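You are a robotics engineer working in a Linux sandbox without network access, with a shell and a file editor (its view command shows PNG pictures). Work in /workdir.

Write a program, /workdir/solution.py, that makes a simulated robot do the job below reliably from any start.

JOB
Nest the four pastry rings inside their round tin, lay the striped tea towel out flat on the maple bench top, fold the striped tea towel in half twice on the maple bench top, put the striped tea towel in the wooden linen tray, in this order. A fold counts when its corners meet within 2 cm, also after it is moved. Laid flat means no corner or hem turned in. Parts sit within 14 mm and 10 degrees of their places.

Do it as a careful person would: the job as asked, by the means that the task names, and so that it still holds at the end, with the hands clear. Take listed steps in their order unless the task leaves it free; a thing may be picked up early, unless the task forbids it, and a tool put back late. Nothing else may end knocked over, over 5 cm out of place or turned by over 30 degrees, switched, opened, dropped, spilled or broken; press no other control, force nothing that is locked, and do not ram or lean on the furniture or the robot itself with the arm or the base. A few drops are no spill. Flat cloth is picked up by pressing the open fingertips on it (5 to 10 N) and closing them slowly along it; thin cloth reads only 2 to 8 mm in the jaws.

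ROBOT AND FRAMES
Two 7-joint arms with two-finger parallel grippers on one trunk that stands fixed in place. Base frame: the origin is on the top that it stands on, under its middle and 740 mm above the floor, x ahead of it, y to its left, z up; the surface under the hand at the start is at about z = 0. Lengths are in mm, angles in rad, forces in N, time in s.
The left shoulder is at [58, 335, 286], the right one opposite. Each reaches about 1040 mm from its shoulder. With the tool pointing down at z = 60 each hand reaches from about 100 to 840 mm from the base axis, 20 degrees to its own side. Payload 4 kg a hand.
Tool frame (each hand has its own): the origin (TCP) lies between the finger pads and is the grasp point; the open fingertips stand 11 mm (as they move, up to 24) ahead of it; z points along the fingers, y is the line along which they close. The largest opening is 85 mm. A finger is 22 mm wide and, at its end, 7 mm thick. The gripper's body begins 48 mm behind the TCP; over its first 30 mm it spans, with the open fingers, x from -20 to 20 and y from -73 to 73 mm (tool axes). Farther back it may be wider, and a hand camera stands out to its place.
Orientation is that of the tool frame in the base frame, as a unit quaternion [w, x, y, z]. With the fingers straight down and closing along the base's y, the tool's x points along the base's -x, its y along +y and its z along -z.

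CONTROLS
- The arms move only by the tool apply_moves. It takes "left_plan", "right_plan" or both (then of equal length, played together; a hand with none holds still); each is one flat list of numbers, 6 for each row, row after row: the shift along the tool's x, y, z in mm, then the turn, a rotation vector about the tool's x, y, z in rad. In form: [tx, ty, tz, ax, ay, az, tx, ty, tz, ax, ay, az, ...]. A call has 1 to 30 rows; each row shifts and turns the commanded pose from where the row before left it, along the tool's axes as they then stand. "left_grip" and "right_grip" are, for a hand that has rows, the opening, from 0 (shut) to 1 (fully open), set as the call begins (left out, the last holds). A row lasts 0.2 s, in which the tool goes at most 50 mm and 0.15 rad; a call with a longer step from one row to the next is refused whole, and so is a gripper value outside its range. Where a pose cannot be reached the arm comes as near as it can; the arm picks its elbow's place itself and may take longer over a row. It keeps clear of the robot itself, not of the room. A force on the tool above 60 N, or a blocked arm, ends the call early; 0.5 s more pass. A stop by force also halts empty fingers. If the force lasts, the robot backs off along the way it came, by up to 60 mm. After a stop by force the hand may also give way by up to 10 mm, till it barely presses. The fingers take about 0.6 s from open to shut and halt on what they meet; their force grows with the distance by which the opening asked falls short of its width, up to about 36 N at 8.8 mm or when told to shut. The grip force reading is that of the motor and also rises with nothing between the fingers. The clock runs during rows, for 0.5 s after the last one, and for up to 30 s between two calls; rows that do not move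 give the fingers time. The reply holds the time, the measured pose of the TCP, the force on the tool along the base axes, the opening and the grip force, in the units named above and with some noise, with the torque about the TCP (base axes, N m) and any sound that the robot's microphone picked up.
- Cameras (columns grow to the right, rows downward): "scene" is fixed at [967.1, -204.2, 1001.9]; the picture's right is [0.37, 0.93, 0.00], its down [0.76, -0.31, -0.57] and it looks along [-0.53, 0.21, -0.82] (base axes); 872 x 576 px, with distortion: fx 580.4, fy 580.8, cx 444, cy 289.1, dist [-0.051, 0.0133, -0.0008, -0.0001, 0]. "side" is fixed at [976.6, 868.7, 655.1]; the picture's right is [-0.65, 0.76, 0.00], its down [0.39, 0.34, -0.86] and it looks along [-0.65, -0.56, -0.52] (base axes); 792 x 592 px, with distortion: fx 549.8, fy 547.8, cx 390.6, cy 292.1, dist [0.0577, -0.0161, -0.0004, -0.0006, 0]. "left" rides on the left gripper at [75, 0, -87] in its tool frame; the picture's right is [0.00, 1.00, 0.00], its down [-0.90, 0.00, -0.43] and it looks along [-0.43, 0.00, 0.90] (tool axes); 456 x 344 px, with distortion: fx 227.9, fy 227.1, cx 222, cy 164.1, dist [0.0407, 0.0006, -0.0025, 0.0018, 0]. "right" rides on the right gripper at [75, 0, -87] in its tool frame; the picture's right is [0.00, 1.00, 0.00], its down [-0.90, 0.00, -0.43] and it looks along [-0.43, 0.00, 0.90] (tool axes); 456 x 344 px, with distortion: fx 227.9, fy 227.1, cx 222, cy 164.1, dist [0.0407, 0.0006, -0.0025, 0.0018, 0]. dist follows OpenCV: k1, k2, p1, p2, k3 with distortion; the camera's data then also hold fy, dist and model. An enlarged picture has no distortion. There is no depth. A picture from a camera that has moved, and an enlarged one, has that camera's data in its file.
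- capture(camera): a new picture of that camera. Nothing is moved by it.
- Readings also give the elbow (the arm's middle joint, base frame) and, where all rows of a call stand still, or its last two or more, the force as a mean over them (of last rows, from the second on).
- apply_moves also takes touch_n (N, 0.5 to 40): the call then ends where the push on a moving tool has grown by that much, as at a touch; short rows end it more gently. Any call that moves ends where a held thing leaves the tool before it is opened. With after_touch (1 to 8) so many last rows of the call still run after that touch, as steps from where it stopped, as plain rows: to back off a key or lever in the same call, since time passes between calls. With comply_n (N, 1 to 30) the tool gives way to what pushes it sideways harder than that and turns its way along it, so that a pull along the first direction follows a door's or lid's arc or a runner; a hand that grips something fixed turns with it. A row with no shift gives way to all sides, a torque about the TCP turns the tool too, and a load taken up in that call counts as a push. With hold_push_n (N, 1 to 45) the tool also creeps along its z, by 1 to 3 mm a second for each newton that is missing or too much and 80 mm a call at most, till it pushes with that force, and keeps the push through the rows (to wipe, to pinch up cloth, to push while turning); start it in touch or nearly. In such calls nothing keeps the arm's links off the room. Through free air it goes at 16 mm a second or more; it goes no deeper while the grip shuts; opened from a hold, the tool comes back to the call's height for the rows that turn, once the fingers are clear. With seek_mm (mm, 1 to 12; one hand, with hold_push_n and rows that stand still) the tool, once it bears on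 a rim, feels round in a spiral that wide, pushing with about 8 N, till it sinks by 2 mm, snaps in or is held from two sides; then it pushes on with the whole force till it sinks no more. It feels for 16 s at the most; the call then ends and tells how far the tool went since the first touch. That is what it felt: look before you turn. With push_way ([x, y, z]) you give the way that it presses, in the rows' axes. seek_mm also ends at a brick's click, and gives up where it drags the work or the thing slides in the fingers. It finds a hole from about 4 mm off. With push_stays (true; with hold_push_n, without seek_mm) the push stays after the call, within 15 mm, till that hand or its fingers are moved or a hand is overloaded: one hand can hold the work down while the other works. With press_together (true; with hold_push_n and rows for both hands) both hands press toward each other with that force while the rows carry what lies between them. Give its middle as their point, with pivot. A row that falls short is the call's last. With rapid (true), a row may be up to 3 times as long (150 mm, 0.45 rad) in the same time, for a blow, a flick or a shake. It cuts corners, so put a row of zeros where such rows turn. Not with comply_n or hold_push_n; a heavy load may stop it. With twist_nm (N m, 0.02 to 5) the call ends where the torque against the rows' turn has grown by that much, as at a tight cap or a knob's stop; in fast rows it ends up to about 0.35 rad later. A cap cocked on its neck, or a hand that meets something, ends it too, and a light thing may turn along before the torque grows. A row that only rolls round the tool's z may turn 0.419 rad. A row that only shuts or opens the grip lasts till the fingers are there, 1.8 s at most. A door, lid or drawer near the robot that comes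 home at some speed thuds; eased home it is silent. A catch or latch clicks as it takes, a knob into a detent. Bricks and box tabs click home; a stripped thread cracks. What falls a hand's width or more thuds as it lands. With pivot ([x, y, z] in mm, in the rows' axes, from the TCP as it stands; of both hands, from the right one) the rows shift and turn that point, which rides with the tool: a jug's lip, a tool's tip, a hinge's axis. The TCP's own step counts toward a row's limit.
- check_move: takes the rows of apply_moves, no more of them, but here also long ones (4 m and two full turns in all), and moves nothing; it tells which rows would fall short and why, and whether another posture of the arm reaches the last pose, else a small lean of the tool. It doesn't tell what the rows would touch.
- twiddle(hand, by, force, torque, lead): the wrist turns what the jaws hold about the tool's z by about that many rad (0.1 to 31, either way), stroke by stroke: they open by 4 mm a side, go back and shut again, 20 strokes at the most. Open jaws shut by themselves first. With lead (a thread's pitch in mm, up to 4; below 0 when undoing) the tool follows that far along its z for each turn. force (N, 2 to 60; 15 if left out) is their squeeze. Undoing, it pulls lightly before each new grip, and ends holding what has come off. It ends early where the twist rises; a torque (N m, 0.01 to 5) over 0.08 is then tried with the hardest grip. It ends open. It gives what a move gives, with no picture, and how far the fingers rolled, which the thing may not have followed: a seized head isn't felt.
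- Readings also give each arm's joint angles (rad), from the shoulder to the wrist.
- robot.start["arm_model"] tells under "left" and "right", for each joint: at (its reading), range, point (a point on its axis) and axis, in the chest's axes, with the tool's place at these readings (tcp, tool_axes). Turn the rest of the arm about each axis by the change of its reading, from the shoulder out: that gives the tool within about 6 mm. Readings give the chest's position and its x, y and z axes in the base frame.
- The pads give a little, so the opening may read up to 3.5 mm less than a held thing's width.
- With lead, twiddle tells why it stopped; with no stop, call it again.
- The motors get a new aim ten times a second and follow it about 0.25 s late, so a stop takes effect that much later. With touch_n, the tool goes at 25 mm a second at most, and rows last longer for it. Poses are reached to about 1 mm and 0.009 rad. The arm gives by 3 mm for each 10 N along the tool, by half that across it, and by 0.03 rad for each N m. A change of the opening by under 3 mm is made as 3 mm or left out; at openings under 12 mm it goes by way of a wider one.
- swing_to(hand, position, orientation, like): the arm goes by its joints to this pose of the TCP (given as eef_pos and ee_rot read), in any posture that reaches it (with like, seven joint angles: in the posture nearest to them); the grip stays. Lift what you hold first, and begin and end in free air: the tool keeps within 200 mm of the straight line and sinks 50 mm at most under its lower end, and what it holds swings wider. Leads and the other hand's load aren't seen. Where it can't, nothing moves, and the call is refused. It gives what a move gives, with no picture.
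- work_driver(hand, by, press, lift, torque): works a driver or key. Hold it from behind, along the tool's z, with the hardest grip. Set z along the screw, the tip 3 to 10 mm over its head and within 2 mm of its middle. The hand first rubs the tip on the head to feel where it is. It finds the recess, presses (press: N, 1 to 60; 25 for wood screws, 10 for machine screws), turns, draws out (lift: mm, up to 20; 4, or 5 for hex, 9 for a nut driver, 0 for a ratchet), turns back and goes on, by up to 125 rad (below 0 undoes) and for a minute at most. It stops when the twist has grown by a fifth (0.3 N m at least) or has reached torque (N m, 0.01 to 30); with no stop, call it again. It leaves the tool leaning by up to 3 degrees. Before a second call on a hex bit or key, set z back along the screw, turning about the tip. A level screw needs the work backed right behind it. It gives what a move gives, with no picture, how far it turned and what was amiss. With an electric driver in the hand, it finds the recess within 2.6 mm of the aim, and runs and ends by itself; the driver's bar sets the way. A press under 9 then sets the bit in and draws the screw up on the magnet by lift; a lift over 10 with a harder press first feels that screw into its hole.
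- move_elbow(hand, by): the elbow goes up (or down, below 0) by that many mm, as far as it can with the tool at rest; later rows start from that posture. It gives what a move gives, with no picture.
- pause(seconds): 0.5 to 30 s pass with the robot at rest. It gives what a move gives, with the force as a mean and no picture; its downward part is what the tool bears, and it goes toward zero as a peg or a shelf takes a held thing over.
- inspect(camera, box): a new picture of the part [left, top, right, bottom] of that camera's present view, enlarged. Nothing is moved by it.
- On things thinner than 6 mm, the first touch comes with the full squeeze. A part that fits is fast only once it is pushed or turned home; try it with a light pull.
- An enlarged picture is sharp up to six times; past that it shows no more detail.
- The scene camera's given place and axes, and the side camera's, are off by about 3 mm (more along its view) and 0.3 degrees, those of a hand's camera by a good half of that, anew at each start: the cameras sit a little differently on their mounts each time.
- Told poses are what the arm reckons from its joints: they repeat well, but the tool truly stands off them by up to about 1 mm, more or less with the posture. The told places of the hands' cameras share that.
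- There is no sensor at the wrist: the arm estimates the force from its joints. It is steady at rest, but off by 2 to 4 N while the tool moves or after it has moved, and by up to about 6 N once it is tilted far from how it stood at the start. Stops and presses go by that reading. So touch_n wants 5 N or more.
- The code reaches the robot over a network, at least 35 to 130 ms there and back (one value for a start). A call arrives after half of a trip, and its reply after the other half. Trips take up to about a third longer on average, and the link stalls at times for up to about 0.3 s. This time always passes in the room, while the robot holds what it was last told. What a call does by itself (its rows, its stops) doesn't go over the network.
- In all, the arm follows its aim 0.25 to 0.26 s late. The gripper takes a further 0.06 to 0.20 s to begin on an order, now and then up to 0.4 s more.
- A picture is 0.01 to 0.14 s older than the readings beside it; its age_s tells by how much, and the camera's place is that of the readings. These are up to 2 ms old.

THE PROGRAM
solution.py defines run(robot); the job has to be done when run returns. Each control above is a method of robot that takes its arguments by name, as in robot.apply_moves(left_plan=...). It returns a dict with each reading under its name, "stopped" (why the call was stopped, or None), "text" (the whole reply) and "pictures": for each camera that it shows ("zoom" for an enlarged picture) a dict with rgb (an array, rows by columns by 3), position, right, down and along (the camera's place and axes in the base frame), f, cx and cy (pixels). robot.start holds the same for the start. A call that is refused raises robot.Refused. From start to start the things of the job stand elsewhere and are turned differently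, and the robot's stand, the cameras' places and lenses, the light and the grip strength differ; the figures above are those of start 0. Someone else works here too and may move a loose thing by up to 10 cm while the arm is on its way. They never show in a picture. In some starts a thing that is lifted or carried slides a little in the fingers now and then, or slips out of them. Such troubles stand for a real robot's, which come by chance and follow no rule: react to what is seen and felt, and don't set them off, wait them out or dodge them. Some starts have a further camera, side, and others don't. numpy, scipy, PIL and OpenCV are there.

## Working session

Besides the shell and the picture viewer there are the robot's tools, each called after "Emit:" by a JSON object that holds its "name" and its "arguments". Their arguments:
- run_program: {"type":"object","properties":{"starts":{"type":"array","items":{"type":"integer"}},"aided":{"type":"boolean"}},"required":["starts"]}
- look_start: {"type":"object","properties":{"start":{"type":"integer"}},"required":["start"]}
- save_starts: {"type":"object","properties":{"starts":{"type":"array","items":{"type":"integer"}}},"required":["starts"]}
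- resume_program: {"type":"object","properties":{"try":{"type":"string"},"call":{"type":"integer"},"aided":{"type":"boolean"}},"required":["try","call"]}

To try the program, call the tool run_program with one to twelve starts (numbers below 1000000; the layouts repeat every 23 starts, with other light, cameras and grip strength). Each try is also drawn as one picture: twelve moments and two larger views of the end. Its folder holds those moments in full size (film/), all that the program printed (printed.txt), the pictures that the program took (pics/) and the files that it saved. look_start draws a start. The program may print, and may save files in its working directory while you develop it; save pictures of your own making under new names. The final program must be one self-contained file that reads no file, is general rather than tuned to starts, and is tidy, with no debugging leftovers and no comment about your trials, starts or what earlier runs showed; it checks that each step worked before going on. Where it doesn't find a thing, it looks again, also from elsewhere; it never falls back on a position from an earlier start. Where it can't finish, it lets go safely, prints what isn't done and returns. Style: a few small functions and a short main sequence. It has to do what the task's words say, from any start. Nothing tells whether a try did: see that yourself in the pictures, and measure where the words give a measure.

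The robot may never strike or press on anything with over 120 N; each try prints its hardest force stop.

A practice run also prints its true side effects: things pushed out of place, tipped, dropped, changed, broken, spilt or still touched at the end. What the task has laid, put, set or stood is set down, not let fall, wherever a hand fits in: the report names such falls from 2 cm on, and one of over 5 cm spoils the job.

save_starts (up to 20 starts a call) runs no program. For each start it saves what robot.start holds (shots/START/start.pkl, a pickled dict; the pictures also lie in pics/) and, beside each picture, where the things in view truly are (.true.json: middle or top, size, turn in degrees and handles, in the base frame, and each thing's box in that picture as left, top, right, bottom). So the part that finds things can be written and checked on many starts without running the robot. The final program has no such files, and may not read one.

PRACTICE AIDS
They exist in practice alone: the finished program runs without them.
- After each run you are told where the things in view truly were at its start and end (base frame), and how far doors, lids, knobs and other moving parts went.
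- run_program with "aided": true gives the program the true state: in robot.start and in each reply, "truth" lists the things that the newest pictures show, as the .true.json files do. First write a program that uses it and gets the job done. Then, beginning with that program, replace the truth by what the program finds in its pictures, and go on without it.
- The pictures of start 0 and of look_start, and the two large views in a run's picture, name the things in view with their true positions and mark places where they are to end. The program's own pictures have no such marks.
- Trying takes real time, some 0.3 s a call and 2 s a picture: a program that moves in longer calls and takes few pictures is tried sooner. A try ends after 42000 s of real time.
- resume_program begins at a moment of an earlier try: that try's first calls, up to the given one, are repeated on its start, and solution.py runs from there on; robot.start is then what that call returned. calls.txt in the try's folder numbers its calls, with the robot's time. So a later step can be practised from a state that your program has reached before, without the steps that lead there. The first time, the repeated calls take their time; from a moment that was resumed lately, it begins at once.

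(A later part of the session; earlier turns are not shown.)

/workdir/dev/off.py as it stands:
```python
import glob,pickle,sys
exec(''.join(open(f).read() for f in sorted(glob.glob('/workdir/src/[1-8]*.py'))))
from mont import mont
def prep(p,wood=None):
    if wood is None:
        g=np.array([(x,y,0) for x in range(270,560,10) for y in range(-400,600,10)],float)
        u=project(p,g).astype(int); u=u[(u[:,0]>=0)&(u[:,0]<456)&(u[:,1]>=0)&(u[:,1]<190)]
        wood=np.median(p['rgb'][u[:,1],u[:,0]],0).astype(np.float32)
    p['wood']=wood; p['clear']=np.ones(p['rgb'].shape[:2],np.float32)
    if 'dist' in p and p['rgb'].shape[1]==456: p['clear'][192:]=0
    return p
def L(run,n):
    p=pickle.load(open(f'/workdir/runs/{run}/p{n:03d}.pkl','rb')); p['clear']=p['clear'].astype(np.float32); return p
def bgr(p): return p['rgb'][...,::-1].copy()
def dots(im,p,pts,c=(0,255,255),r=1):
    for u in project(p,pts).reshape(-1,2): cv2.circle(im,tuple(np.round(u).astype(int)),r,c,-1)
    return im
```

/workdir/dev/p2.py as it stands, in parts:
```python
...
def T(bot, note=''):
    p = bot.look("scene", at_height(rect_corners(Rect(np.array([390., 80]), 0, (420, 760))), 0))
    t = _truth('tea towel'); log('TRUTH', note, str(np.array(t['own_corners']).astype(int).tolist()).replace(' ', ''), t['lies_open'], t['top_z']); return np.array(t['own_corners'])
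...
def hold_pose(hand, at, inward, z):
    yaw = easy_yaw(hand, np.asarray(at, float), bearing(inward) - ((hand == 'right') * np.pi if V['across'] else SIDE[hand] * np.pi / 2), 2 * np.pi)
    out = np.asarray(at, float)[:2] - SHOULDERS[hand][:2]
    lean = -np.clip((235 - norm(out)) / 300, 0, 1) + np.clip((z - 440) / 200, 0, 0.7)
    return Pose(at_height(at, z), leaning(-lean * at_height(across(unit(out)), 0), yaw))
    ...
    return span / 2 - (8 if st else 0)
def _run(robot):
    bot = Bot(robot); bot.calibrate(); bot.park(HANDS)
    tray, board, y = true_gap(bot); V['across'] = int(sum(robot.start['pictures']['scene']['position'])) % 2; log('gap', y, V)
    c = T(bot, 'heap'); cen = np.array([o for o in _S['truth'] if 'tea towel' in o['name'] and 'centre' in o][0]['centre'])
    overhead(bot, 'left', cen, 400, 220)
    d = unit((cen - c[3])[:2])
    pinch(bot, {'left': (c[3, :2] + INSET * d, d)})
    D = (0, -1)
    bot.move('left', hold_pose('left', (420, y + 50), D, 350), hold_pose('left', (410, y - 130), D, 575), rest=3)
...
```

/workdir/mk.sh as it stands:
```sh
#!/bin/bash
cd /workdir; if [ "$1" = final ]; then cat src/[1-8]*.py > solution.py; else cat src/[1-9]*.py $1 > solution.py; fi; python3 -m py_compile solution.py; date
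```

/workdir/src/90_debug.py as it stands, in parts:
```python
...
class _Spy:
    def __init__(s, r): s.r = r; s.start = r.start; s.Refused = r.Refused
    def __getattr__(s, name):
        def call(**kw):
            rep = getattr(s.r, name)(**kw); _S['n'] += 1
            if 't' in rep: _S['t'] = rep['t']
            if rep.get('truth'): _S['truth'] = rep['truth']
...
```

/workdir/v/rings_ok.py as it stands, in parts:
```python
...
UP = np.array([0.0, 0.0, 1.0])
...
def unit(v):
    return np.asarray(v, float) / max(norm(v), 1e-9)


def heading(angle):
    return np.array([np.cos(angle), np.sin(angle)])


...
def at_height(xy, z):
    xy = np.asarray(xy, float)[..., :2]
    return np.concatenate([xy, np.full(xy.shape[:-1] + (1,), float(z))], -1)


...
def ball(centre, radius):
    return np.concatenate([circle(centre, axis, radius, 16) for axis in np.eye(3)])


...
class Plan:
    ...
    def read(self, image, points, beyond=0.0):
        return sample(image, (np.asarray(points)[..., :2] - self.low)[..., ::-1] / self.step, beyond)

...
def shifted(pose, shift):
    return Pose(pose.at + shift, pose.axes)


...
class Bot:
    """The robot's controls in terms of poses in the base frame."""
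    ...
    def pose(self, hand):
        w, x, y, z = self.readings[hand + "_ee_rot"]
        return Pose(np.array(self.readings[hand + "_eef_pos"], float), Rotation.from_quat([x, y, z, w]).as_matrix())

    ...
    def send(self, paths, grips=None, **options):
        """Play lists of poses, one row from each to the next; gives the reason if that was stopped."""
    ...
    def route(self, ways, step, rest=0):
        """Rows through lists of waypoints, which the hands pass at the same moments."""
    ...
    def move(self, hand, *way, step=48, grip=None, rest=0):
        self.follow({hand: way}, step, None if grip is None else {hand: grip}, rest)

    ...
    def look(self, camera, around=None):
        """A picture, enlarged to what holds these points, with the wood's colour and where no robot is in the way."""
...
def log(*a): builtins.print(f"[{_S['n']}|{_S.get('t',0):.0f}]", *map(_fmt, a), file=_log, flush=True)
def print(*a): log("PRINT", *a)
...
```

Emit:
{"name": "run_program", "arguments": {"starts": [0,3,5,8,9,12,13,16,19,21], "aided": true}}

```text
start 0: the program ran to its end; ended at 150 s after 66 calls; force stops 0; side effects: none; picture: runs/014_start0/film.png
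truly, at the start (base frame, mm): shallow round tin middle [479.0, 573.0, 17.0], turned -174.0 degrees; red pastry ring middle [385.0, 536.0, 24.0], turned 173.0 degrees; yellow pastry ring middle [321.0, 442.0, 24.0], turned -51.0 degrees; green pastry ring middle [510.0, 436.0, 24.0], turned 55.0 degrees; blue pastry ring middle [417.0, 372.0, 21.0], turned 25.0 degrees; striped tea towel middle [318.0, 198.0, 26.0], its own corners [[311.0, 229.0, 1.0], [217.0, 121.0, 1.0], [327.0, 126.0, 35.0], [450.0, 309.0, 1.0]], 20% lying open; maple bench top top [182.0, 130.0, 0.0], turned 90.0 degrees; wooden linen tray top [341.0, -292.0, 6.0], turned 97.0 degrees; long drying board middle [372.0, 478.0, 5.0], turned 96.0 degrees; wooden linen tray middle [341.0, -292.0, 15.0], turned 97.0 degrees
truly, at the end (base frame, mm): shallow round tin middle [479.0, 573.0, 17.0], turned -174.0 degrees; red pastry ring middle [385.0, 536.0, 24.0], turned 173.0 degrees; yellow pastry ring middle [321.0, 442.0, 24.0], turned -51.0 degrees; green pastry ring middle [510.0, 436.0, 24.0], turned 55.0 degrees; blue pastry ring middle [376.0, 354.0, 29.0], turned -43.0 degrees; striped tea towel middle [487.0, -69.0, -5.0], its own corners [[598.0, -147.0, -54.0], [347.0, -104.0, 1.0], [553.0, -136.0, 8.0], [619.0, 62.0, -124.0]], 30% lying open; maple bench top top [182.0, 130.0, 0.0], turned 90.0 degrees; wooden linen tray top [341.0, -292.0, 6.0], turned 97.0 degrees; wooden linen tray middle [341.0, -292.0, 15.0], turned 97.0 degrees
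<run_path>.Trouble: the left hand did not get to its goal

start 3: the program ran to its end; ended at 147 s after 69 calls; force stops 0; side effects: none; picture: runs/014_start3/film.png
truly, at the start (base frame, mm): shallow round tin middle [533.0, 329.0, 17.0], turned 106.0 degrees; red pastry ring middle [485.0, 396.0, 24.0], turned -169.0 degrees; yellow pastry ring middle [331.0, 336.0, 24.0], turned -83.0 degrees; green pastry ring middle [509.0, 477.0, 24.0], turned 119.0 degrees; blue pastry ring middle [433.0, 296.0, 22.0], turned -126.0 degrees; striped tea towel middle [380.0, 98.0, 22.0], its own corners [[372.0, 127.0, 1.0], [280.0, 16.0, 1.0], [387.0, 29.0, 32.0], [499.0, 230.0, 2.0]], 21% lying open; maple bench top top [182.0, 30.0, 0.0], turned 90.0 degrees; wooden linen tray top [332.0, -360.0, 6.0], turned 77.0 degrees; long drying board middle [419.0, 397.0, 5.0], turned 97.0 degrees
truly, at the end (base frame, mm): shallow round tin middle [533.0, 329.0, 17.0], turned 106.0 degrees; red pastry ring middle [485.0, 396.0, 24.0], turned -169.0 degrees; yellow pastry ring middle [331.0, 336.0, 24.0], turned -83.0 degrees; green pastry ring middle [509.0, 477.0, 24.0], turned 119.0 degrees; blue pastry ring middle [433.0, 296.0, 22.0], turned -126.0 degrees; striped tea towel middle [343.0, 80.0, 15.0], its own corners [[308.0, 201.0, 1.0], [241.0, -56.0, 12.0], [519.0, 43.0, 3.0], [411.0, 28.0, 1.0]], 28% lying open; maple bench top top [182.0, 30.0, 0.0], turned 90.0 degrees; wooden linen tray top [332.0, -360.0, 6.0], turned 77.0 degrees; wooden linen tray middle [332.0, -360.0, 15.0], turned 77.0 degrees
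truly, parts that move: cream bakery box right lid wing turns from 90 (shut) to 0 (open) degrees: 0 at the start, 0 to 0 on the way, 0 at the end; cream bakery box right back ear turns from 90 (shut) to 0 (open) degrees: 0 at the start, 0 to 0 on the way, 0 at the end; cream bakery box lid turns from 90 (shut) to 0 (open) degrees: 0 at the start, 0 to 0 on the way, 0 at the end; cream bakery box lid flap turns from 90 (shut) to 0 (open) degrees: 0 at the start, 0 to 0 on the way, 0 at the end; cream bakery box right side turns from 90 (shut) to 0 (open) degrees: 0 at the start, 0 to 0 on the way, 0 at the end; small pan clasp turns from 0 (shut) to 90 (open) degrees: 90 at the start, 90 to 90 on the way, 90 at the end; cream bakery box right front ear turns from 90 (shut) to 0 (open) degrees: -0 at the start, -0 to -0 on the way, -0 at the end; cream bakery box back wall turns from 90 (shut) to 0 (open) degrees: -0 at the start, -0 to -0 on the way, -0 at the end

start 5: the program ran to its end; ended at 143 s after 67 calls; force stops 0; side effects: none; picture: runs/014_start5/film.png
truly, at the start (base frame, mm): shallow round tin middle [483.0, 432.0, 17.0], turned -108.0 degrees; red pastry ring middle [486.0, 353.0, 24.0], turned 164.0 degrees; yellow pastry ring middle [341.0, 401.0, 24.0], turned 30.0 degrees; green pastry ring middle [360.0, 476.0, 24.0], turned 65.0 degrees; blue pastry ring middle [407.0, 302.0, 20.0], turned 65.0 degrees; striped tea towel middle [395.0, 109.0, 22.0], its own corners [[381.0, 131.0, 1.0], [287.0, 35.0, 1.0], [411.0, 46.0, 33.0], [539.0, 222.0, 2.0]], 22% lying open; maple bench top top [182.0, 80.0, 0.0], turned 90.0 degrees; wooden linen tray top [371.0, -344.0, 6.0], turned 90.0 degrees; long drying board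 middle [418.0, 418.0, 5.0], turned 91.0 degrees; wooden linen tray middle [371.0, -344.0, 15.0], turned 90.0 degrees
truly, at the end (base frame, mm): shallow round tin middle [483.0, 432.0, 17.0], turned -108.0 degrees; red pastry ring middle [486.0, 353.0, 24.0], turned 164.0 degrees; yellow pastry ring middle [341.0, 401.0, 24.0], turned 30.0 degrees; green pastry ring middle [360.0, 476.0, 24.0], turned 65.0 degrees; blue pastry ring middle [407.0, 302.0, 20.0], turned 65.0 degrees; striped tea towel middle [358.0, 135.0, 9.0], its own corners [[396.0, 277.0, 1.0], [238.0, -60.0, 3.0], [483.0, 133.0, 17.0], [561.0, 81.0, 9.0]], 37% lying open; maple bench top top [182.0, 80.0, 0.0], turned 90.0 degrees; wooden linen tray top [371.0, -344.0, 6.0], turned 90.0 degrees; wooden linen tray middle [371.0, -344.0, 15.0], turned 90.0 degrees

start 8: the program ran to its end; ended at 82 s after 41 calls; force stops 0; side effects: linen tray was pushed out of place; linen tray is still touched; striped towel is still touched; picture: runs/014_start8/film.png
truly, at the start (base frame, mm): shallow round tin middle [485.0, 473.0, 17.0], turned 69.0 degrees; red pastry ring middle [501.0, 308.0, 24.0], turned -30.0 degrees; yellow pastry ring middle [375.0, 402.0, 24.0], turned 131.0 degrees; green pastry ring middle [385.0, 486.0, 24.0], turned -119.0 degrees; blue pastry ring middle [388.0, 255.0, 14.0], turned -47.0 degrees; striped tea towel middle [367.0, -15.0, 21.0], its own corners [[367.0, 25.0, 1.0], [285.0, -114.0, 1.0], [394.0, -82.0, 23.0], [488.0, 111.0, 2.0]], 20% lying open; maple bench top top [182.0, 30.0, 0.0], turned 90.0 degrees; wooden linen tray top [335.0, -351.0, 6.0], turned 80.0 degrees; long drying board middle [402.0, 400.0, 5.0], turned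 90.0 degrees
truly, at the end (base frame, mm): shallow round tin middle [485.0, 473.0, 17.0], turned 69.0 degrees; red pastry ring middle [501.0, 308.0, 24.0], turned -30.0 degrees; yellow pastry ring middle [375.0, 402.0, 24.0], turned 131.0 degrees; green pastry ring middle [385.0, 486.0, 24.0], turned -119.0 degrees; blue pastry ring middle [388.0, 255.0, 14.0], turned -47.0 degrees; striped tea towel middle [298.0, -141.0, 246.0], its own corners [[315.0, -199.0, 88.0], [290.0, -128.0, 328.0], [299.0, -141.0, 372.0], [254.0, -139.0, 54.0]], 10% lying open; maple bench top top [182.0, 30.0, 0.0], turned 90.0 degrees; wooden linen tray top [186.0, -231.0, 350.0], turned 51.0 degrees; wooden linen tray middle [186.0, -231.0, 359.0], turned 51.0 degrees; long drying board middle [402.0, 400.0, 5.0], turned 90.0 degrees
truly, parts that move: cream bakery box right back ear turns from 90 (shut) to 0 (open) degrees: 0 at the start, 0 to 0 on the way, 0 at the end; cream bakery box right lid wing turns from 90 (shut) to 0 (open) degrees: 0 at the start, 0 to 0 on the way, 0 at the end; cream bakery box right side turns from 90 (shut) to 0 (open) degrees: 0 at the start, 0 to 0 on the way, 0 at the end; cream bakery box back wall turns from 90 (shut) to 0 (open) degrees: -0 at the start, -0 to -0 on the way, -0 at the end; cream bakery box lid turns from 90 (shut) to 0 (open) degrees: 0 at the start, 0 to 0 on the way, 0 at the end; cream bakery box right front ear turns from 90 (shut) to 0 (open) degrees: -0 at the start, -0 to -0 on the way, -0 at the end; cream bakery box front wall turns from 90 (shut) to 0 (open) degrees: -0 at the start, -0 to -0 on the way, -0 at the end; cream bakery box inner wall turns from 90 (shut) to 0 (open) degrees: 0 at the start, 0 to 0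 on the way, 0 at the end
<run_path>.Trouble: the right hand did not get to its goal

start 9: the program ran to its end; ended at 29 s after 15 calls; force stops 0; side effects: none; picture: runs/014_start9/film.png
truly, at the start (base frame, mm): shallow round tin middle [503.0, 492.0, 17.0], turned 26.0 degrees; red pastry ring middle [524.0, 357.0, 24.0], turned -87.0 degrees; yellow pastry ring middle [398.0, 257.0, 14.0], turned -42.0 degrees; green pastry ring middle [308.0, 472.0, 24.0], turned -19.0 degrees; blue pastry ring middle [450.0, 366.0, 24.0], turned 142.0 degrees; striped tea towel middle [406.0, 64.0, 21.0], its own corners [[397.0, 95.0, 1.0], [304.0, -20.0, 1.0], [418.0, -6.0, 26.0], [551.0, 177.0, 2.0]], 21% lying open; maple bench top top [182.0, 30.0, 0.0], turned 90.0 degrees; wooden linen tray top [328.0, -384.0, 6.0], turned 76.0 degrees; long drying board middle [398.0, 395.0, 5.0], turned 100.0 degrees
truly, at the end (base frame, mm): shallow round tin middle [503.0, 492.0, 17.0], turned 26.0 degrees; red pastry ring middle [524.0, 357.0, 24.0], turned -87.0 degrees; yellow pastry ring middle [398.0, 257.0, 14.0], turned -42.0 degrees; green pastry ring middle [308.0, 472.0, 24.0], turned -19.0 degrees; blue pastry ring middle [450.0, 366.0, 24.0], turned 142.0 degrees; striped tea towel middle [414.0, -141.0, 17.0], its own corners [[480.0, -147.0, 1.0], [416.0, -109.0, 1.0], [342.0, -234.0, 2.0], [418.0, -106.0, 54.0]], 19% lying open; maple bench top top [182.0, 30.0, 0.0], turned 90.0 degrees; wooden linen tray top [328.0, -384.0, 6.0], turned 76.0 degrees; wooden linen tray middle [328.0, -384.0, 15.0], turned 76.0 degrees
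truly, parts that move: cream bakery box right lid wing turns from 90 (shut) to 0 (open) degrees: 0 at the start, 0 to 0 on the way, 0 at the end; cream bakery box right back ear turns from 90 (shut) to 0 (open) degrees: 0 at the start, 0 to 0 on the way, 0 at the end; cream bakery box right side turns from 90 (shut) to 0 (open) degrees: 0 at the start, 0 to 0 on the way, 0 at the end
<run_path>.Trouble: stopped in row 17 (left hand): the held thing left the tool; the commanded pose is now the measured

start 12: the program ran to its end; ended at 64 s after 33 calls; force stops 0; side effects: striped towel is still touched; picture: runs/014_start12/film.png
truly, at the start (base frame, mm): shallow round tin middle [507.0, 499.0, 17.0], turned 167.0 degrees; red pastry ring middle [395.0, 593.0, 24.0], turned -105.0 degrees; yellow pastry ring middle [402.0, 321.0, 14.0], turned 134.0 degrees; green pastry ring middle [335.0, 591.0, 24.0], turned -87.0 degrees; blue pastry ring middle [368.0, 463.0, 24.0], turned -122.0 degrees; striped tea towel middle [374.0, 87.0, 19.0], its own corners [[369.0, 123.0, 1.0], [308.0, -17.0, 1.0], [396.0, 31.0, 22.0], [478.0, 233.0, 2.0]], 20% lying open; maple bench top top [182.0, 130.0, 0.0], turned 90.0 degrees; wooden linen tray top [331.0, -299.0, 6.0], turned 89.0 degrees; long drying board middle [402.0, 500.0, 5.0], turned 90.0 degrees; wooden linen tray middle [331.0, -299.0, 15.0], turned 89.0 degrees
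truly, at the end (base frame, mm): shallow round tin middle [507.0, 499.0, 17.0], turned 167.0 degrees; red pastry ring middle [395.0, 593.0, 24.0], turned -105.0 degrees; yellow pastry ring middle [384.0, 323.0, 14.0], turned 134.0 degrees; green pastry ring middle [335.0, 591.0, 24.0], turned -87.0 degrees; blue pastry ring middle [368.0, 463.0, 24.0], turned -122.0 degrees; striped tea towel middle [429.0, 276.0, 17.0], its own corners [[515.0, 396.0, 1.0], [370.0, 57.0, 1.0], [492.0, 282.0, 1.0], [291.0, 368.0, 59.0]], 35% lying open; maple bench top top [182.0, 130.0, 0.0], turned 90.0 degrees; wooden linen tray top [331.0, -299.0, 6.0], turned 89.0 degrees; long drying board middle [402.0, 500.0, 5.0], turned 90.0 degrees; cream bakery box lid flap middle [212.0, 348.0, -308.0], turned to 0.0 degrees (shut 90.0, open 0.0); cream bakery box right lid wing middle [305.0, 262.0, -308.0], turned to 0.0 degrees (shut 90.0, open 0.0); cream bakery box lid middle [212.0, 260.0, -308.0], turned to 0.0 degrees (shut 90.0, open 0.0); small pan clasp middle [286.0, 564.0, -282.0], turned to 90.0 degrees (shut 0.0, open 90.0); small pan ring middle [193.0, 550.0, -284.0], turned 90.0 degrees; cream bakery box left lid wing middle [119.0, 262.0, -308.0], turned to 0.0 degrees (shut 90.0, open 0.0); cream bakery box right back ear middle [315.0, 166.0, -308.0], turned to 0.0 degrees (shut 90.0, open 0.0)
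truly, parts that move: cream bakery box right back ear turns from 90 (shut) to 0 (open) degrees: 0 at the start, 0 to 0 on the way, 0 at the end; cream bakery box right lid wing turns from 90 (shut) to 0 (open) degrees: 0 at the start, 0 to 0 on the way, 0 at the end; cream bakery box right side turns from 90 (shut) to 0 (open) degrees: 0 at the start, 0 to 0 on the way, 0 at the end; cream bakery box back wall turns from 90 (shut) to 0 (open) degrees: -0 at the start, -0 to -0 on the way, -0 at the end; cream bakery box lid turns from 90 (shut) to 0 (open) degrees: 0 at the start, 0 to 0 on the way, 0 at the end; cream bakery box right front ear turns from 90 (shut) to 0 (open) degrees: -0 at the start, -0 to -0 on the way, -0 at the end; cream bakery box front wall turns from 90 (shut) to 0 (open) degrees: -0 at the start, -0 to -0 on the way, -0 at the end; cream bakery box wall top turns from 90 (shut) to 0 (open) degrees: -0 at the start, -0 to -0 on the way, -0 at the end
<run_path>.Trouble: the right hand did not get to its goal

start 13: the program ran to its end; ended at 134 s after 58 calls; force stops 0; side effects: striped towel is still touched; picture: runs/014_start13/film.png
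truly, at the start (base frame, mm): shallow round tin middle [514.0, 484.0, 17.0], turned 54.0 degrees; red pastry ring middle [296.0, 480.0, 24.0], turned 123.0 degrees; yellow pastry ring middle [404.0, 349.0, 14.0], turned 87.0 degrees; green pastry ring middle [327.0, 559.0, 24.0], turned -43.0 degrees; blue pastry ring middle [398.0, 455.0, 24.0], turned -89.0 degrees; striped tea towel middle [370.0, 170.0, 20.0], its own corners [[366.0, 205.0, 1.0], [277.0, 84.0, 1.0], [393.0, 112.0, 22.0], [502.0, 294.0, 1.0]], 20% lying open; maple bench top top [182.0, 130.0, 0.0], turned 90.0 degrees; wooden linen tray top [374.0, -285.0, 6.0], turned 83.0 degrees; long drying board middle [403.0, 503.0, 5.0], turned 91.0 degrees
truly, at the end (base frame, mm): shallow round tin middle [514.0, 484.0, 17.0], turned 54.0 degrees; red pastry ring middle [296.0, 480.0, 24.0], turned 123.0 degrees; yellow pastry ring middle [404.0, 349.0, 14.0], turned 87.0 degrees; green pastry ring middle [327.0, 559.0, 24.0], turned -43.0 degrees; blue pastry ring middle [398.0, 455.0, 24.0], turned -89.0 degrees; striped tea towel middle [565.0, 200.0, 279.0], its own corners [[515.0, 310.0, 181.0], [552.0, -4.0, 354.0], [596.0, 217.0, 137.0], [520.0, 133.0, 114.0]], 14% lying open; maple bench top top [182.0, 130.0, 0.0], turned 90.0 degrees; wooden linen tray top [374.0, -285.0, 6.0], turned 83.0 degrees
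<run_path>.Trouble: the left hand did not get to its goal

start 16: the program ran to its end; ended at 121 s after 57 calls; force stops 0; side effects: striped towel is still touched; picture: runs/014_start16/film.png
truly, at the start (base frame, mm): shallow round tin middle [441.0, 631.0, 17.0], turned -177.0 degrees; red pastry ring middle [464.0, 482.0, 24.0], turned 76.0 degrees; yellow pastry ring middle [342.0, 415.0, 20.0], turned 106.0 degrees; green pastry ring middle [294.0, 567.0, 24.0], turned -79.0 degrees; blue pastry ring middle [395.0, 489.0, 24.0], turned -79.0 degrees; striped tea towel middle [323.0, 188.0, 23.0], its own corners [[332.0, 223.0, 1.0], [259.0, 82.0, 2.0], [349.0, 130.0, 31.0], [436.0, 328.0, 2.0]], 20% lying open; maple bench top top [182.0, 180.0, 0.0], turned 90.0 degrees; wooden linen tray top [360.0, -210.0, 6.0], turned 102.0 degrees; long drying board middle [391.0, 537.0, 5.0], turned 101.0 degrees; wooden linen tray middle [360.0, -210.0, 15.0], turned 102.0 degrees
truly, at the end (base frame, mm): shallow round tin middle [441.0, 631.0, 17.0], turned -177.0 degrees; red pastry ring middle [464.0, 482.0, 24.0], turned 76.0 degrees; yellow pastry ring middle [378.0, 418.0, 14.0], turned 92.0 degrees; green pastry ring middle [294.0, 567.0, 24.0], turned -79.0 degrees; blue pastry ring middle [401.0, 494.0, 24.0], turned -73.0 degrees; striped tea towel middle [389.0, 356.0, 27.0], its own corners [[361.0, 361.0, 9.0], [498.0, 240.0, 2.0], [330.0, 255.0, 6.0], [538.0, 401.0, 2.0]], 24% lying open; maple bench top top [182.0, 180.0, 0.0], turned 90.0 degrees; wooden linen tray top [360.0, -210.0, 6.0], turned 102.0 degrees; long drying board middle [391.0, 537.0, 5.0], turned 101.0 degrees; cream bakery box right back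 ear middle [315.0, 216.0, -308.0], turned to 0.0 degrees (shut 90.0, open 0.0); cream bakery box right lid wing middle [305.0, 312.0, -308.0], turned to 0.0 degrees (shut 90.0, open 0.0); cream bakery box right side middle [315.0, 118.0, -308.0], turned to 0.0 degrees (shut 90.0, open 0.0)
truly, parts that move: cream bakery box right lid wing turns from 90 (shut) to 0 (open) degrees: 0 at the start, 0 to 0 on the way, 0 at the end; cream bakery box right back ear turns from 90 (shut) to 0 (open) degrees: 0 at the start, 0 to 0 on the way, 0 at the end; cream bakery box lid turns from 90 (shut) to 0 (open) degrees: 0 at the start, 0 to 0 on the way, 0 at the end; cream bakery box right side turns from 90 (shut) to 0 (open) degrees: 0 at the start, 0 to 0 on the way, 0 at the end; cream bakery box back wall turns from 90 (shut) to 0 (open) degrees: -0 at the start, -0 to -0 on the way, -0 at the end; cream bakery box lid flap turns from 90 (shut) to 0 (open) degrees: 0 at the start, 0 to 0 on the way, 0 at the end; cream bakery box right front ear turns from 90 (shut) to 0 (open) degrees: -0 at the start, -0 to -0 on the way, -0 at the end; cream bakery box front wall turns from 90 (shut) to 0 (open) degrees: -0 at the start, -0 to -0 on the way, -0 at the end
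<run_path>.Trouble: the left hand did not get to its goal

start 19: the program ran to its end; ended at 98 s after 52 calls; force stops 0; side effects: none; picture: runs/014_start19/film.png
truly, at the start (base frame, mm): shallow round tin middle [470.0, 417.0, 17.0], turned 149.0 degrees; red pastry ring middle [379.0, 444.0, 24.0], turned -94.0 degrees; yellow pastry ring middle [420.0, 308.0, 24.0], turned 23.0 degrees; green pastry ring middle [319.0, 489.0, 24.0], turned 44.0 degrees; blue pastry ring middle [332.0, 259.0, 14.0], turned 150.0 degrees; striped tea towel middle [304.0, 80.0, 22.0], its own corners [[316.0, 95.0, 1.0], [234.0, -25.0, 6.0], [315.0, 11.0, 36.0], [430.0, 224.0, 2.0]], 22% lying open; wooden linen tray top [330.0, -404.0, 6.0], turned 84.0 degrees; long drying board middle [381.0, 393.0, 5.0], turned 86.0 degrees
truly, at the end (base frame, mm): shallow round tin middle [470.0, 417.0, 17.0], turned 149.0 degrees; red pastry ring middle [379.0, 444.0, 24.0], turned -94.0 degrees; yellow pastry ring middle [420.0, 308.0, 24.0], turned 23.0 degrees; green pastry ring middle [319.0, 489.0, 24.0], turned 44.0 degrees; blue pastry ring middle [332.0, 259.0, 14.0], turned 150.0 degrees; striped tea towel middle [501.0, -38.0, 10.0], its own corners [[462.0, -51.0, 1.0], [353.0, -194.0, 1.0], [449.0, -168.0, 23.0], [554.0, 220.0, 1.0]], 31% lying open; maple bench top top [182.0, 30.0, 0.0], turned 90.0 degrees; wooden linen tray top [330.0, -404.0, 6.0], turned 84.0 degrees; wooden linen tray middle [330.0, -404.0, 15.0], turned 84.0 degrees
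<run_path>.Trouble: the left hand did not get to its goal

start 21: the program ran to its end; ended at 99 s after 52 calls; force stops 1, the hardest at 76 N; side effects: striped towel is still touched; picture: runs/014_start21/film.png
truly, at the start (base frame, mm): shallow round tin middle [458.0, 466.0, 17.0], turned -95.0 degrees; red pastry ring middle [383.0, 442.0, 24.0], turned -87.0 degrees; yellow pastry ring middle [346.0, 192.0, 14.0], turned -30.0 degrees; green pastry ring middle [298.0, 436.0, 24.0], turned -87.0 degrees; blue pastry ring middle [436.0, 282.0, 20.0], turned 126.0 degrees; striped tea towel middle [361.0, 32.0, 25.0], its own corners [[361.0, 60.0, 3.0], [263.0, -42.0, 1.0], [363.0, -25.0, 42.0], [490.0, 148.0, 2.0]], 20% lying open; maple bench top top [182.0, 30.0, 0.0], turned 90.0 degrees; wooden linen tray top [333.0, -361.0, 6.0], turned 78.0 degrees; long drying board middle [390.0, 392.0, 5.0], turned 93.0 degrees
truly, at the end (base frame, mm): shallow round tin middle [458.0, 466.0, 17.0], turned -95.0 degrees; red pastry ring middle [383.0, 442.0, 24.0], turned -87.0 degrees; yellow pastry ring middle [366.0, 261.0, 14.0], turned 19.0 degrees; green pastry ring middle [298.0, 436.0, 24.0], turned -87.0 degrees; blue pastry ring middle [452.0, 312.0, 24.0], turned 117.0 degrees; striped tea towel middle [384.0, 218.0, 16.0], its own corners [[354.0, 267.0, 30.0], [454.0, 101.0, 6.0], [356.0, 132.0, 6.0], [564.0, 253.0, 2.0]], 29% lying open; maple bench top top [182.0, 30.0, 0.0], turned 90.0 degrees; wooden linen tray top [333.0, -361.0, 6.0], turned 78.0 degrees; long drying board middle [390.0, 392.0, 5.0], turned 93.0 degrees; cream bakery box right lid wing middle [305.0, 162.0, -308.0], turned to 0.0 degrees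 (shut 90.0, open 0.0); cream bakery box right back ear middle [315.0, 66.0, -308.0], turned to 0.0 degrees (shut 90.0, open 0.0); cream bakery box lid middle [212.0, 160.0, -308.0], turned to 0.0 degrees (shut 90.0, open 0.0); cream bakery box right side middle [315.0, -32.0, -308.0], turned to 0.0 degrees (shut 90.0, open 0.0); cream bakery box lid flap middle [212.0, 248.0, -308.0], turned to 0.0 degrees (shut 90.0, open 0.0); cream bakery box back wall middle [212.0, 67.0, -308.0], turned to -0.0 degrees (shut 90.0, open 0.0); small pan clasp middle [286.0, 464.0, -282.0], turned to 90.0 degrees (shut 0.0, open 90.0)
truly, parts that move: cream bakery box right back ear turns from 90 (shut) to 0 (open) degrees: 0 at the start, 0 to 0 on the way, 0 at the end; cream bakery box right lid wing turns from 90 (shut) to 0 (open) degrees: 0 at the start, 0 to 0 on the way, 0 at the end; cream bakery box right side turns from 90 (shut) to 0 (open) degrees: 0 at the start, 0 to 0 on the way, 0 at the end; cream bakery box lid turns from 90 (shut) to 0 (open) degrees: 0 at the start, 0 to 0 on the way, 0 at the end; cream bakery box back wall turns from 90 (shut) to 0 (open) degrees: -0 at the start, -0 to -0 on the way, -0 at the end; cream bakery box lid flap turns from 90 (shut) to 0 (open) degrees: 0 at the start, 0 to 0 on the way, 0 at the end; cream bakery box right front ear turns from 90 (shut) to 0 (open) degrees: -0 at the start, -0 to -0 on the way, -0 at the end; cream bakery box inner wall turns from 90 (shut) to 0 (open) degrees: 0 at the start, 0 to 0 on the way, 0 at the end
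<run_path>.Trouble: stopped in row 16 (left hand): the force on the tool passed its limit at 76 N (the readings are from
```

```bash
cd /workdir; cat > dev/sum.py <<'EOF'
import sys,re,glob
for d in sorted(glob.glob(f'/workdir/runs/{sys.argv[1]}_start*'),key=lambda d:int(d.split('start')[1])):
    if len(sys.argv)>2 and d.split('start')[1] not in sys.argv[2:]: continue
    out=[]; ls=open(d+'/log.txt').read().split('\n'); tp=0
    for l in ls:
        m=re.match(r'\[(\d+)\|(\d+)\] +(.*)',l)
        if not m: continue
        n,t,r=int(m[1]),int(m[2]),m[3]
        if r.startswith('gap'): out.append(r[-10:])
        if r.startswith('mv') and re.search(r'w\d\.\d/[\d.]+ 6( |$)',r) and re.search(r', 2\d\] F',r): out.append(f"P{n}({t-tp}s {' '.join(re.findall(r'w([0-9./]+)',r))})")
        if r.startswith('SPAN'): out.append(f"span{r.split()[1][:3]}{'' if 'None' not in r else '-'}")
        if 'left the tool' in r and r.startswith('mv'): out.append(f'LOST{n}')
        if r.startswith('TRUTH'): out.append(f"{r.split()[1]}@{n}:{r.split()[3]}")
        tp=t
    print(d.split('start')[1],*out)
EOF
python3 dev/sum.py 014
```

```text
0 {across:0} heap@8:0.20 P13(7s 2.7/11.8) tail@17:0.28 P22(7s 2.4/11.0) span501- diag@27:0.27 released@32:0.36 P37(6s 1.6/16.9) span391 edge@42:0.14 laid1@48:0.70 P54(6s 0.0/0.8 1.9/35.7) span441- laid2@65:0.30
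3 {across:1} heap@8:0.21 P13(6s 1.9/10.6) tail@17:0.26 P22(3s 3.1/40.3) span444 diag@27:0.16 released@32:0.43 P37(2s 2.9/40.4) span417 edge@42:0.22 laid1@48:0.69 P55(7s 1.9/15.6 1.9/39.5) span226 laid2@67:0.28
5 {across:1} heap@8:0.22 P13(6s 2.5/7.5) tail@17:0.25 P22(3s 2.5/29.5) span432 diag@27:0.15 released@32:0.51 P37(6s 2.5/11.5) span420 edge@42:0.16 laid1@48:0.48 P54(7s 3.1/21.9 2.8/5.8) span219 laid2@65:0.37
8 {across:1} heap@8:0.20 P13(7s 0.0/1.8) tail@17:0.21 P22(6s 2.8/13.9) span499- diag@27:0.18 released@32:0.24 span440-
9 {across:1} heap@8:0.21 P13(7s 2.9/5.9) LOST15
12 {across:1} heap@8:0.20 P13(6s 3.3/3.9) tail@17:0.30 P22(7s 0.0/1.0) span499- diag@27:0.23 released@32:0.35
13 {across:1} heap@8:0.20 P13(7s 2.5/7.3) tail@17:0.25 P22(6s 3.2/4.8) span480 diag@27:0.17 released@32:0.53 P37(7s 2.5/10.3) span424 edge@42:0.18 laid1@48:0.49 P54(6s 2.9/27.5 3.2/5.1) span239
16 {across:1} heap@8:0.20 P13(7s 2.4/4.6) tail@17:0.28 P22(6s 4.0/4.9) LOST23 span501- diag@27:0.24 released@32:0.28 P37(2s 0.0/17.6) span440- edge@43:0.22 laid1@49:0.26 P55(7s 2.0/2.9 0.0/17.7)
19 {across:0} heap@8:0.22 P13(7s 2.7/4.5) tail@17:0.29 P22(3s 3.0/20.0) span495- diag@27:0.26 released@32:0.39 P37(6s 4.9/3.0) span380 edge@42:0.15 laid1@48:0.31
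21 {across:0} heap@8:0.20 P13(7s 2.7/10.0) tail@17:0.28 P22(3s 2.4/27.2) span497- diag@27:0.31 released@32:0.47 P37(7s 2.0/4.2) LOST40 span403 edge@42:0.22 laid1@48:0.29
```

```bash
cd /workdir; python3 dev/tm.py a 5 320 014_start0:17,27,32,42,48 014_start3:17,27,32,42,48 014_start5:17,27,32,42,48 014_start13:17,27,32,42,48 014_start19:17,27,32,42,48 014_start21:17,27,32,42,48; grep -h "grip\|hold" runs/006_start*/printed.txt | cut -c1-120 | head -20
```

```text
grip {'left': (24.1, 2.7, [-1.0, -0.7, 8.9])}
grip {'left': (12.5, 2.2, [-1.7, -0.6, 10.5])}
grip {'left': (2.3, 10.3, [-1.5, -1.6, 10.1])}
grip {'left': (26.1, 1.1, [-0.7, -1.4, 8.6])}
grip {'left': (11.9, 1.0, [-1.1, 0.6, 9.1])}
grip {'left': (3.6, 5.5, [-0.6, 0.5, 10.0])}
grip {'left': (24.5, 0.8, [-0.2, -0.6, 8.9])}
grip {'left': (12.1, 0.2, [0.6, 0.4, 8.8])}
grip {'left': (2.7, 4.6, [-0.3, -0.2, 7.9])}
grip {'left': (25.9, 0.7, [0.1, 1.1, 7.0])}
grip {'left': (13.2, 0.8, [0.0, 0.5, 8.2])}
grip {'left': (2.4, 10.0, [0.6, -1.3, 9.4])}
grip {'left': (25.2, 1.7, [-0.4, -0.4, 10.8])}
grip {'left': (13.2, 2.5, [-0.1, -0.5, 10.6])}
grip {'left': (3.1, 6.9, [1.0, 0.3, 10.0])}
grip {'left': (24.3, 2.1, [-1.4, -1.3, 8.0])}
grip {'left': (13.1, 1.7, [-0.2, -0.7, 9.1])}
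grip {'left': (4.5, 6.0, [-1.4, -0.5, 10.2])}
```

View /workdir/v/a.png

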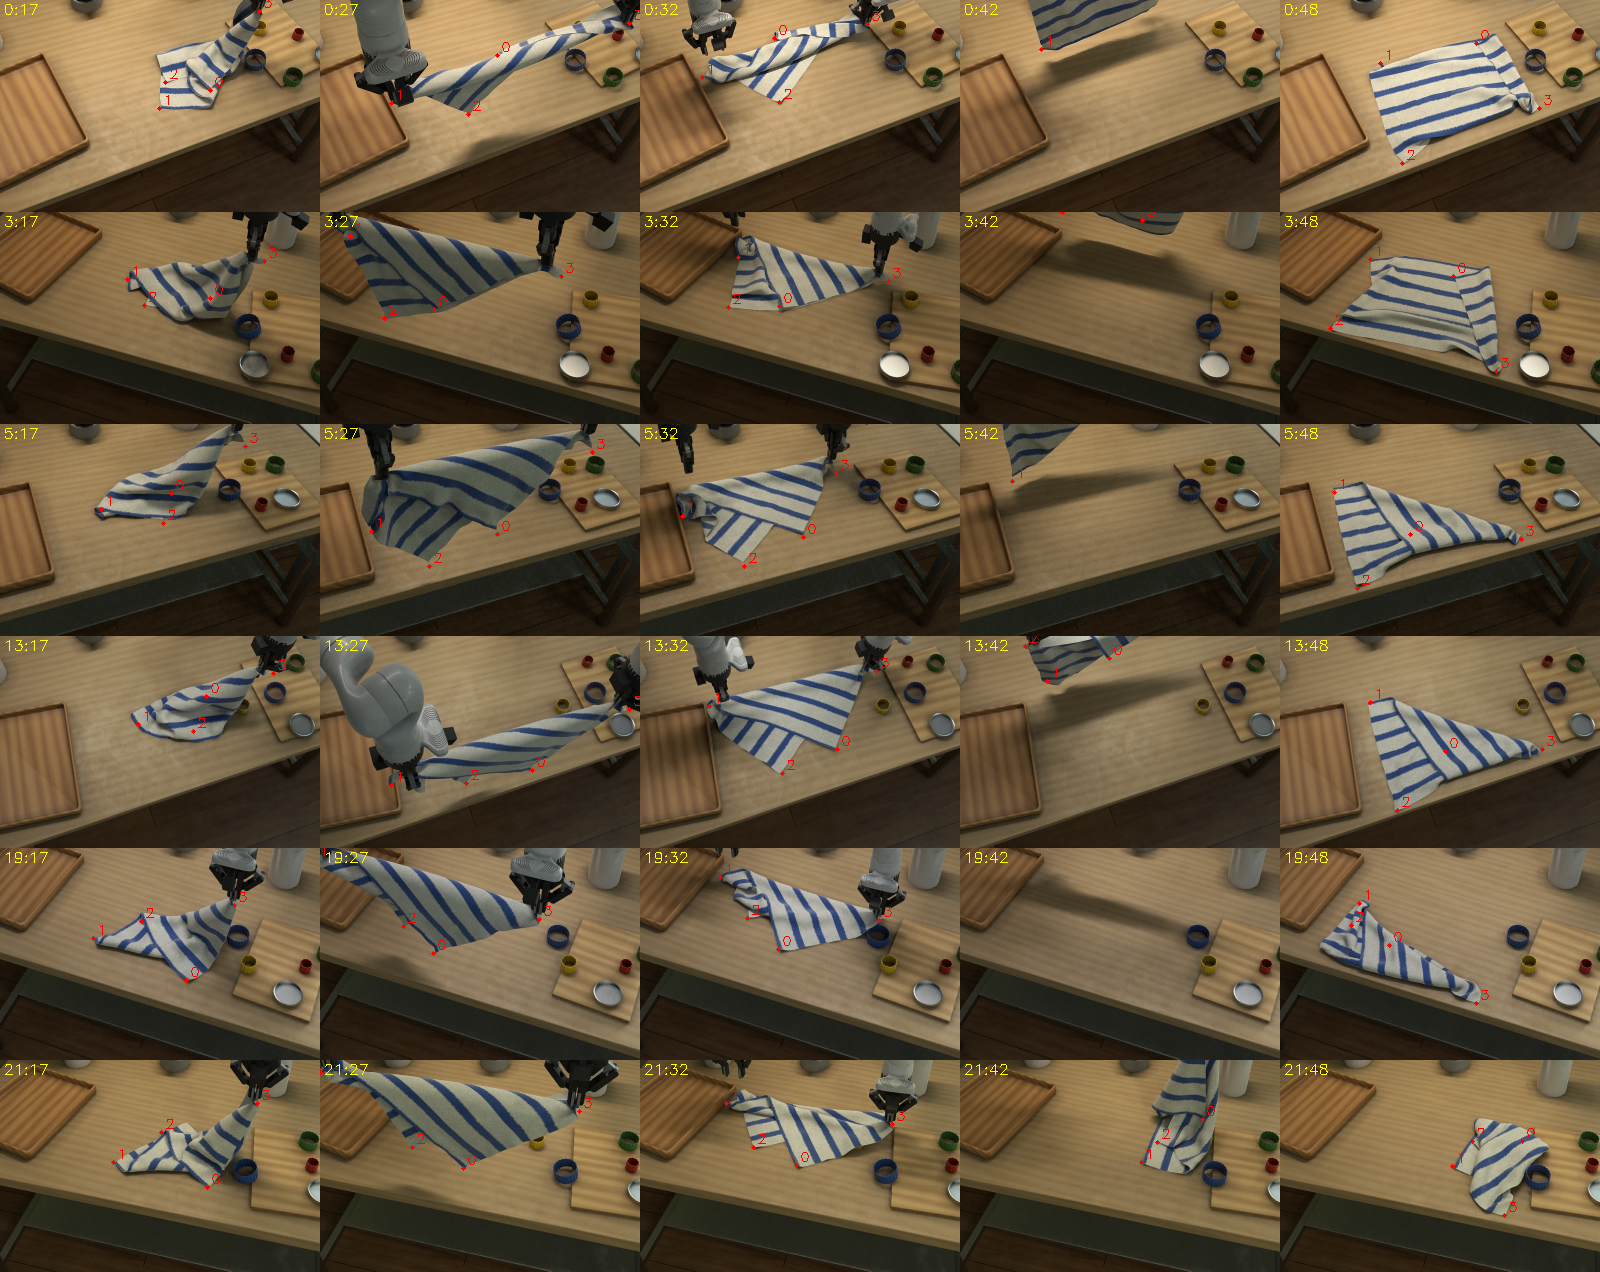

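```bash
cd /workdir; python3 - <<'EOF'
s=open('dev/p2.py').read()
head=s[:s.index('def _run(robot):')]
open('dev/ph.py','w').write(head)
body='''
def still(bot, h, n, grip=None, **kw): bot.send({h: [bot.pose(h)] * (n + 1)}, None if grip is None else {h: grip}, **kw)
def _run(robot):
    bot = Bot(robot); h = 'right'
    c = T(bot, 'begin')
    for k, (i, inset, opening, force, mode, rel) in enumerate([(2, 35, 38, 7, 'again', 0), (2, 35, 38, 7, 'two', 4), (1, 30, 28, 7, 'lifted', 0), (1, 35, 38, 5, 'long', 4), (2, 30, 28, 9, 'nopush', 4)]):
        log('EXP', k, i, inset, opening, force, mode, rel)
        d = unit(heading(np.radians(135 if i == 2 else 45 + 8))); at = c[i, :2] + inset * d
        bot.move(h, hold_pose(h, at, d, 90), hold_pose(h, at, d, 25), grip=opening)
        still(bot, h, 4, hold_push_n=force)
        if mode == 'again':
            still(bot, h, 6, 0, hold_push_n=force); still(bot, h, 1, 0); still(bot, h, 3, 0)
        if mode == 'two':
            still(bot, h, 2, 7, hold_push_n=force); bot.send(bot.route({h: [shifted(bot.pose(h), 3 * UP)]}, 48)); still(bot, h, 1, 0)
        if mode == 'lifted':
            still(bot, h, 6, 0, hold_push_n=force); bot.send(bot.route({h: [shifted(bot.pose(h), 4 * UP)]}, 48)); still(bot, h, 1, 0)
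        if mode == 'long':
            still(bot, h, 30, 0, hold_push_n=force)
        if mode == 'nopush':
            still(bot, h, 1, 0); still(bot, h, 1, 0)
        bot.send(bot.route({h: [hold_pose(h, at + 20 * d, d, 70)]}, 30)); bot.look(h, ball(bot.pose(h).at, 70)); T(bot, 'held')
        bot.send(bot.route({h: [hold_pose(h, at, d, 27)]}, 20))
        if rel:
            still(bot, h, 3, hold_push_n=rel); still(bot, h, 4, opening, hold_push_n=rel)
        else: still(bot, h, 1, opening)
        bot.send(bot.route({h: [shifted(bot.pose(h), 60 * UP)]}, 30)); bot.look(h, ball(at_height(at, 0), 70))
        c = T(bot, 'after')
'''
open('dev/p3.py','w').write(head+body)
EOF
./mk.sh dev/p3.py; python3 dev/lay.py
```

```text
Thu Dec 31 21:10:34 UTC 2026
0 gap -143 369 512 B (40, 5, [335, 110]) A (36, 90, [315, 45]) best (40, 5, [335, 110])
1 gap 5 408 403 B (0, 175, [240, -100]) A (10, 85, [330, 150]) best (10, 85, [330, 150])
2 gap -103 405 508 B (35, 0, [295, 145]) A (36, 90, [315, 95]) best (36, 90, [315, 95])
3 gap -197 286 483 B (22, 0, [405, 40]) A (36, 90, [315, -5]) best (36, 90, [315, -5])
4 gap -103 405 508 B (30, 0, [290, 150]) A (36, 90, [315, 95]) best (36, 90, [315, 95])
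5 gap -214 320 534 B (41, 0, [285, 55]) A (36, 90, [315, -20]) best (41, 0, [285, 55])
6 gap -252 297 549 B (52, 0, [265, 20]) A (36, 90, [315, -55]) best (52, 0, [265, 20])
7 gap -198 305 503 B (30, 0, [395, 50]) A (36, 90, [315, -5]) best (36, 90, [315, -5])
8 gap -195 305 500 B (28, 0, [395, 50]) A (36, 90, [315, -5]) best (36, 90, [315, -5])
9 gap -219 278 497 B (28, 0, [395, 25]) A (36, 90, [315, -30]) best (36, 90, [315, -30])
10 gap -135 391 527 B (44, 5, [355, 120]) A (36, 90, [315, 55]) best (44, 5, [355, 120])
11 gap -213 305 518 B (37, 175, [350, 35]) A (36, 90, [315, -20]) best (37, 175, [350, 35])
12 gap -165 405 570 B (60, 0, [320, 120]) A (36, 90, [315, 30]) best (60, 0, [320, 120])
13 gap -136 405 542 B (47, 175, [310, 130]) A (36, 90, [315, 55]) best (47, 175, [310, 130])
14 gap -138 409 547 B (49, 0, [310, 135]) A (36, 90, [315, 55]) best (49, 0, [310, 135])
15 gap -253 305 558 B (54, 175, [270, 25]) A (36, 90, [315, -55]) best (54, 175, [270, 25])
16 gap -49 417 467 B (24, 10, [360, 180]) A (34, 100, [295, 135]) best (35, 105, [285, 150])
17 gap -264 305 569 B (66, 175, [335, 15]) A (36, 90, [315, -70]) best (66, 175, [335, 15])
18 gap -114 399 514 B (37, 175, [280, 155]) A (36, 90, [315, 80]) best (37, 175, [280, 155])
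19 gap -257 288 546 B (59, 175, [325, 15]) A (36, 90, [315, -70]) best (59, 175, [325, 15])
20 gap -144 408 552 B (53, 175, [330, 125]) A (36, 90, [315, 45]) best (53, 175, [330, 125])
21 gap -200 290 490 B (25, 0, [400, 40]) A (36, 90, [315, -5]) best (36, 90, [315, -5])
22 gap -153 375 528 B (46, 170, [280, 135]) A (36, 90, [315, 45]) best (46, 170, [280, 135])
```

Emit:
{"name": "resume_program", "arguments": {"try": "014_start0", "call": 47, "aided": true}}

```text
start 0: the program ran to its end; ended at 98 s after 1 calls; force stops 0; side effects: none; picture: runs/015_start0/film.png
truly, at the start (base frame, mm): shallow round tin middle [479.0, 573.0, 17.0], turned -174.0 degrees; red pastry ring middle [385.0, 536.0, 24.0], turned 173.0 degrees; yellow pastry ring middle [321.0, 442.0, 24.0], turned -51.0 degrees; green pastry ring middle [510.0, 436.0, 24.0], turned 55.0 degrees; blue pastry ring middle [417.0, 372.0, 21.0], turned 25.0 degrees; striped tea towel middle [318.0, 198.0, 26.0], its own corners [[311.0, 229.0, 1.0], [217.0, 121.0, 1.0], [327.0, 126.0, 35.0], [450.0, 309.0, 1.0]], 20% lying open; maple bench top top [182.0, 130.0, 0.0], turned 90.0 degrees; wooden linen tray top [341.0, -292.0, 6.0], turned 97.0 degrees; long drying board middle [372.0, 478.0, 5.0], turned 96.0 degrees; wooden linen tray middle [341.0, -292.0, 15.0], turned 97.0 degrees
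truly, at the end (base frame, mm): shallow round tin middle [479.0, 573.0, 17.0], turned -174.0 degrees; red pastry ring middle [385.0, 536.0, 24.0], turned 173.0 degrees; yellow pastry ring middle [321.0, 442.0, 24.0], turned -51.0 degrees; green pastry ring middle [510.0, 436.0, 24.0], turned 55.0 degrees; blue pastry ring middle [417.0, 372.0, 21.0], turned 25.0 degrees; striped tea towel middle [415.0, 133.0, 5.0], its own corners [[291.0, 252.0, 4.0], [262.0, -36.0, 15.0], [562.0, -83.0, 1.0], [551.0, 312.0, 1.0]], 70% lying open; maple bench top top [182.0, 130.0, 0.0], turned 90.0 degrees; wooden linen tray top [341.0, -292.0, 6.0], turned 97.0 degrees; long drying board middle [372.0, 478.0, 5.0], turned 96.0 degrees; wooden linen tray middle [341.0, -292.0, 15.0], turned 97.0 degrees
KeyError: 'scene'
```

```bash
cd /workdir; cat runs/015_start0/log.txt | tail -12 | cut -c1-200
```

```text
    p = bot.look("scene", at_height(rect_corners(Rect(np.array([390., 80]), 0, (420, 760))), 0))
  File "solution.py", line 975, in _look2
    p = _look(s, camera, around)
  File "solution.py", line 589, in look
    pixels = project(self.camera_now(camera), around)
                     ~~~~~~~~~~~~~~~^^^^^^^^
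  File "solution.py", line 596, in camera_now
    picture = dict(self.robot.start["pictures"][camera])
                   ~~~~~~~~~~~~~~~~~~~~~~~~~~~~^^^^^^^^
KeyError: 'scene'

[1|0] real 1.63
```

```bash
cd /workdir; python3 - <<'EOF'
s=open('src/90_debug.py').read()
s=s.replace("def __init__(s, r): s.r = r; s.start = r.start; s.Refused = r.Refused",
"""def __init__(s, r):
        s.r = r; s.start = r.start; s.Refused = r.Refused
        if len(s.start.get('pictures') or {}) < 3:
            reps = {c: r.capture(camera=c) for c in ('left', 'right', 'scene')}
            s.start = dict(r.start if 'left_eef_pos' in r.start else r.pause(seconds=0.5), pictures={c: p['pictures'][c] for c, p in reps.items()}, truth=reps['scene'].get('truth'))""")
open('src/90_debug.py','w').write(s)
EOF
./mk.sh dev/p3.py
```

```text
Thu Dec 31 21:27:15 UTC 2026
```

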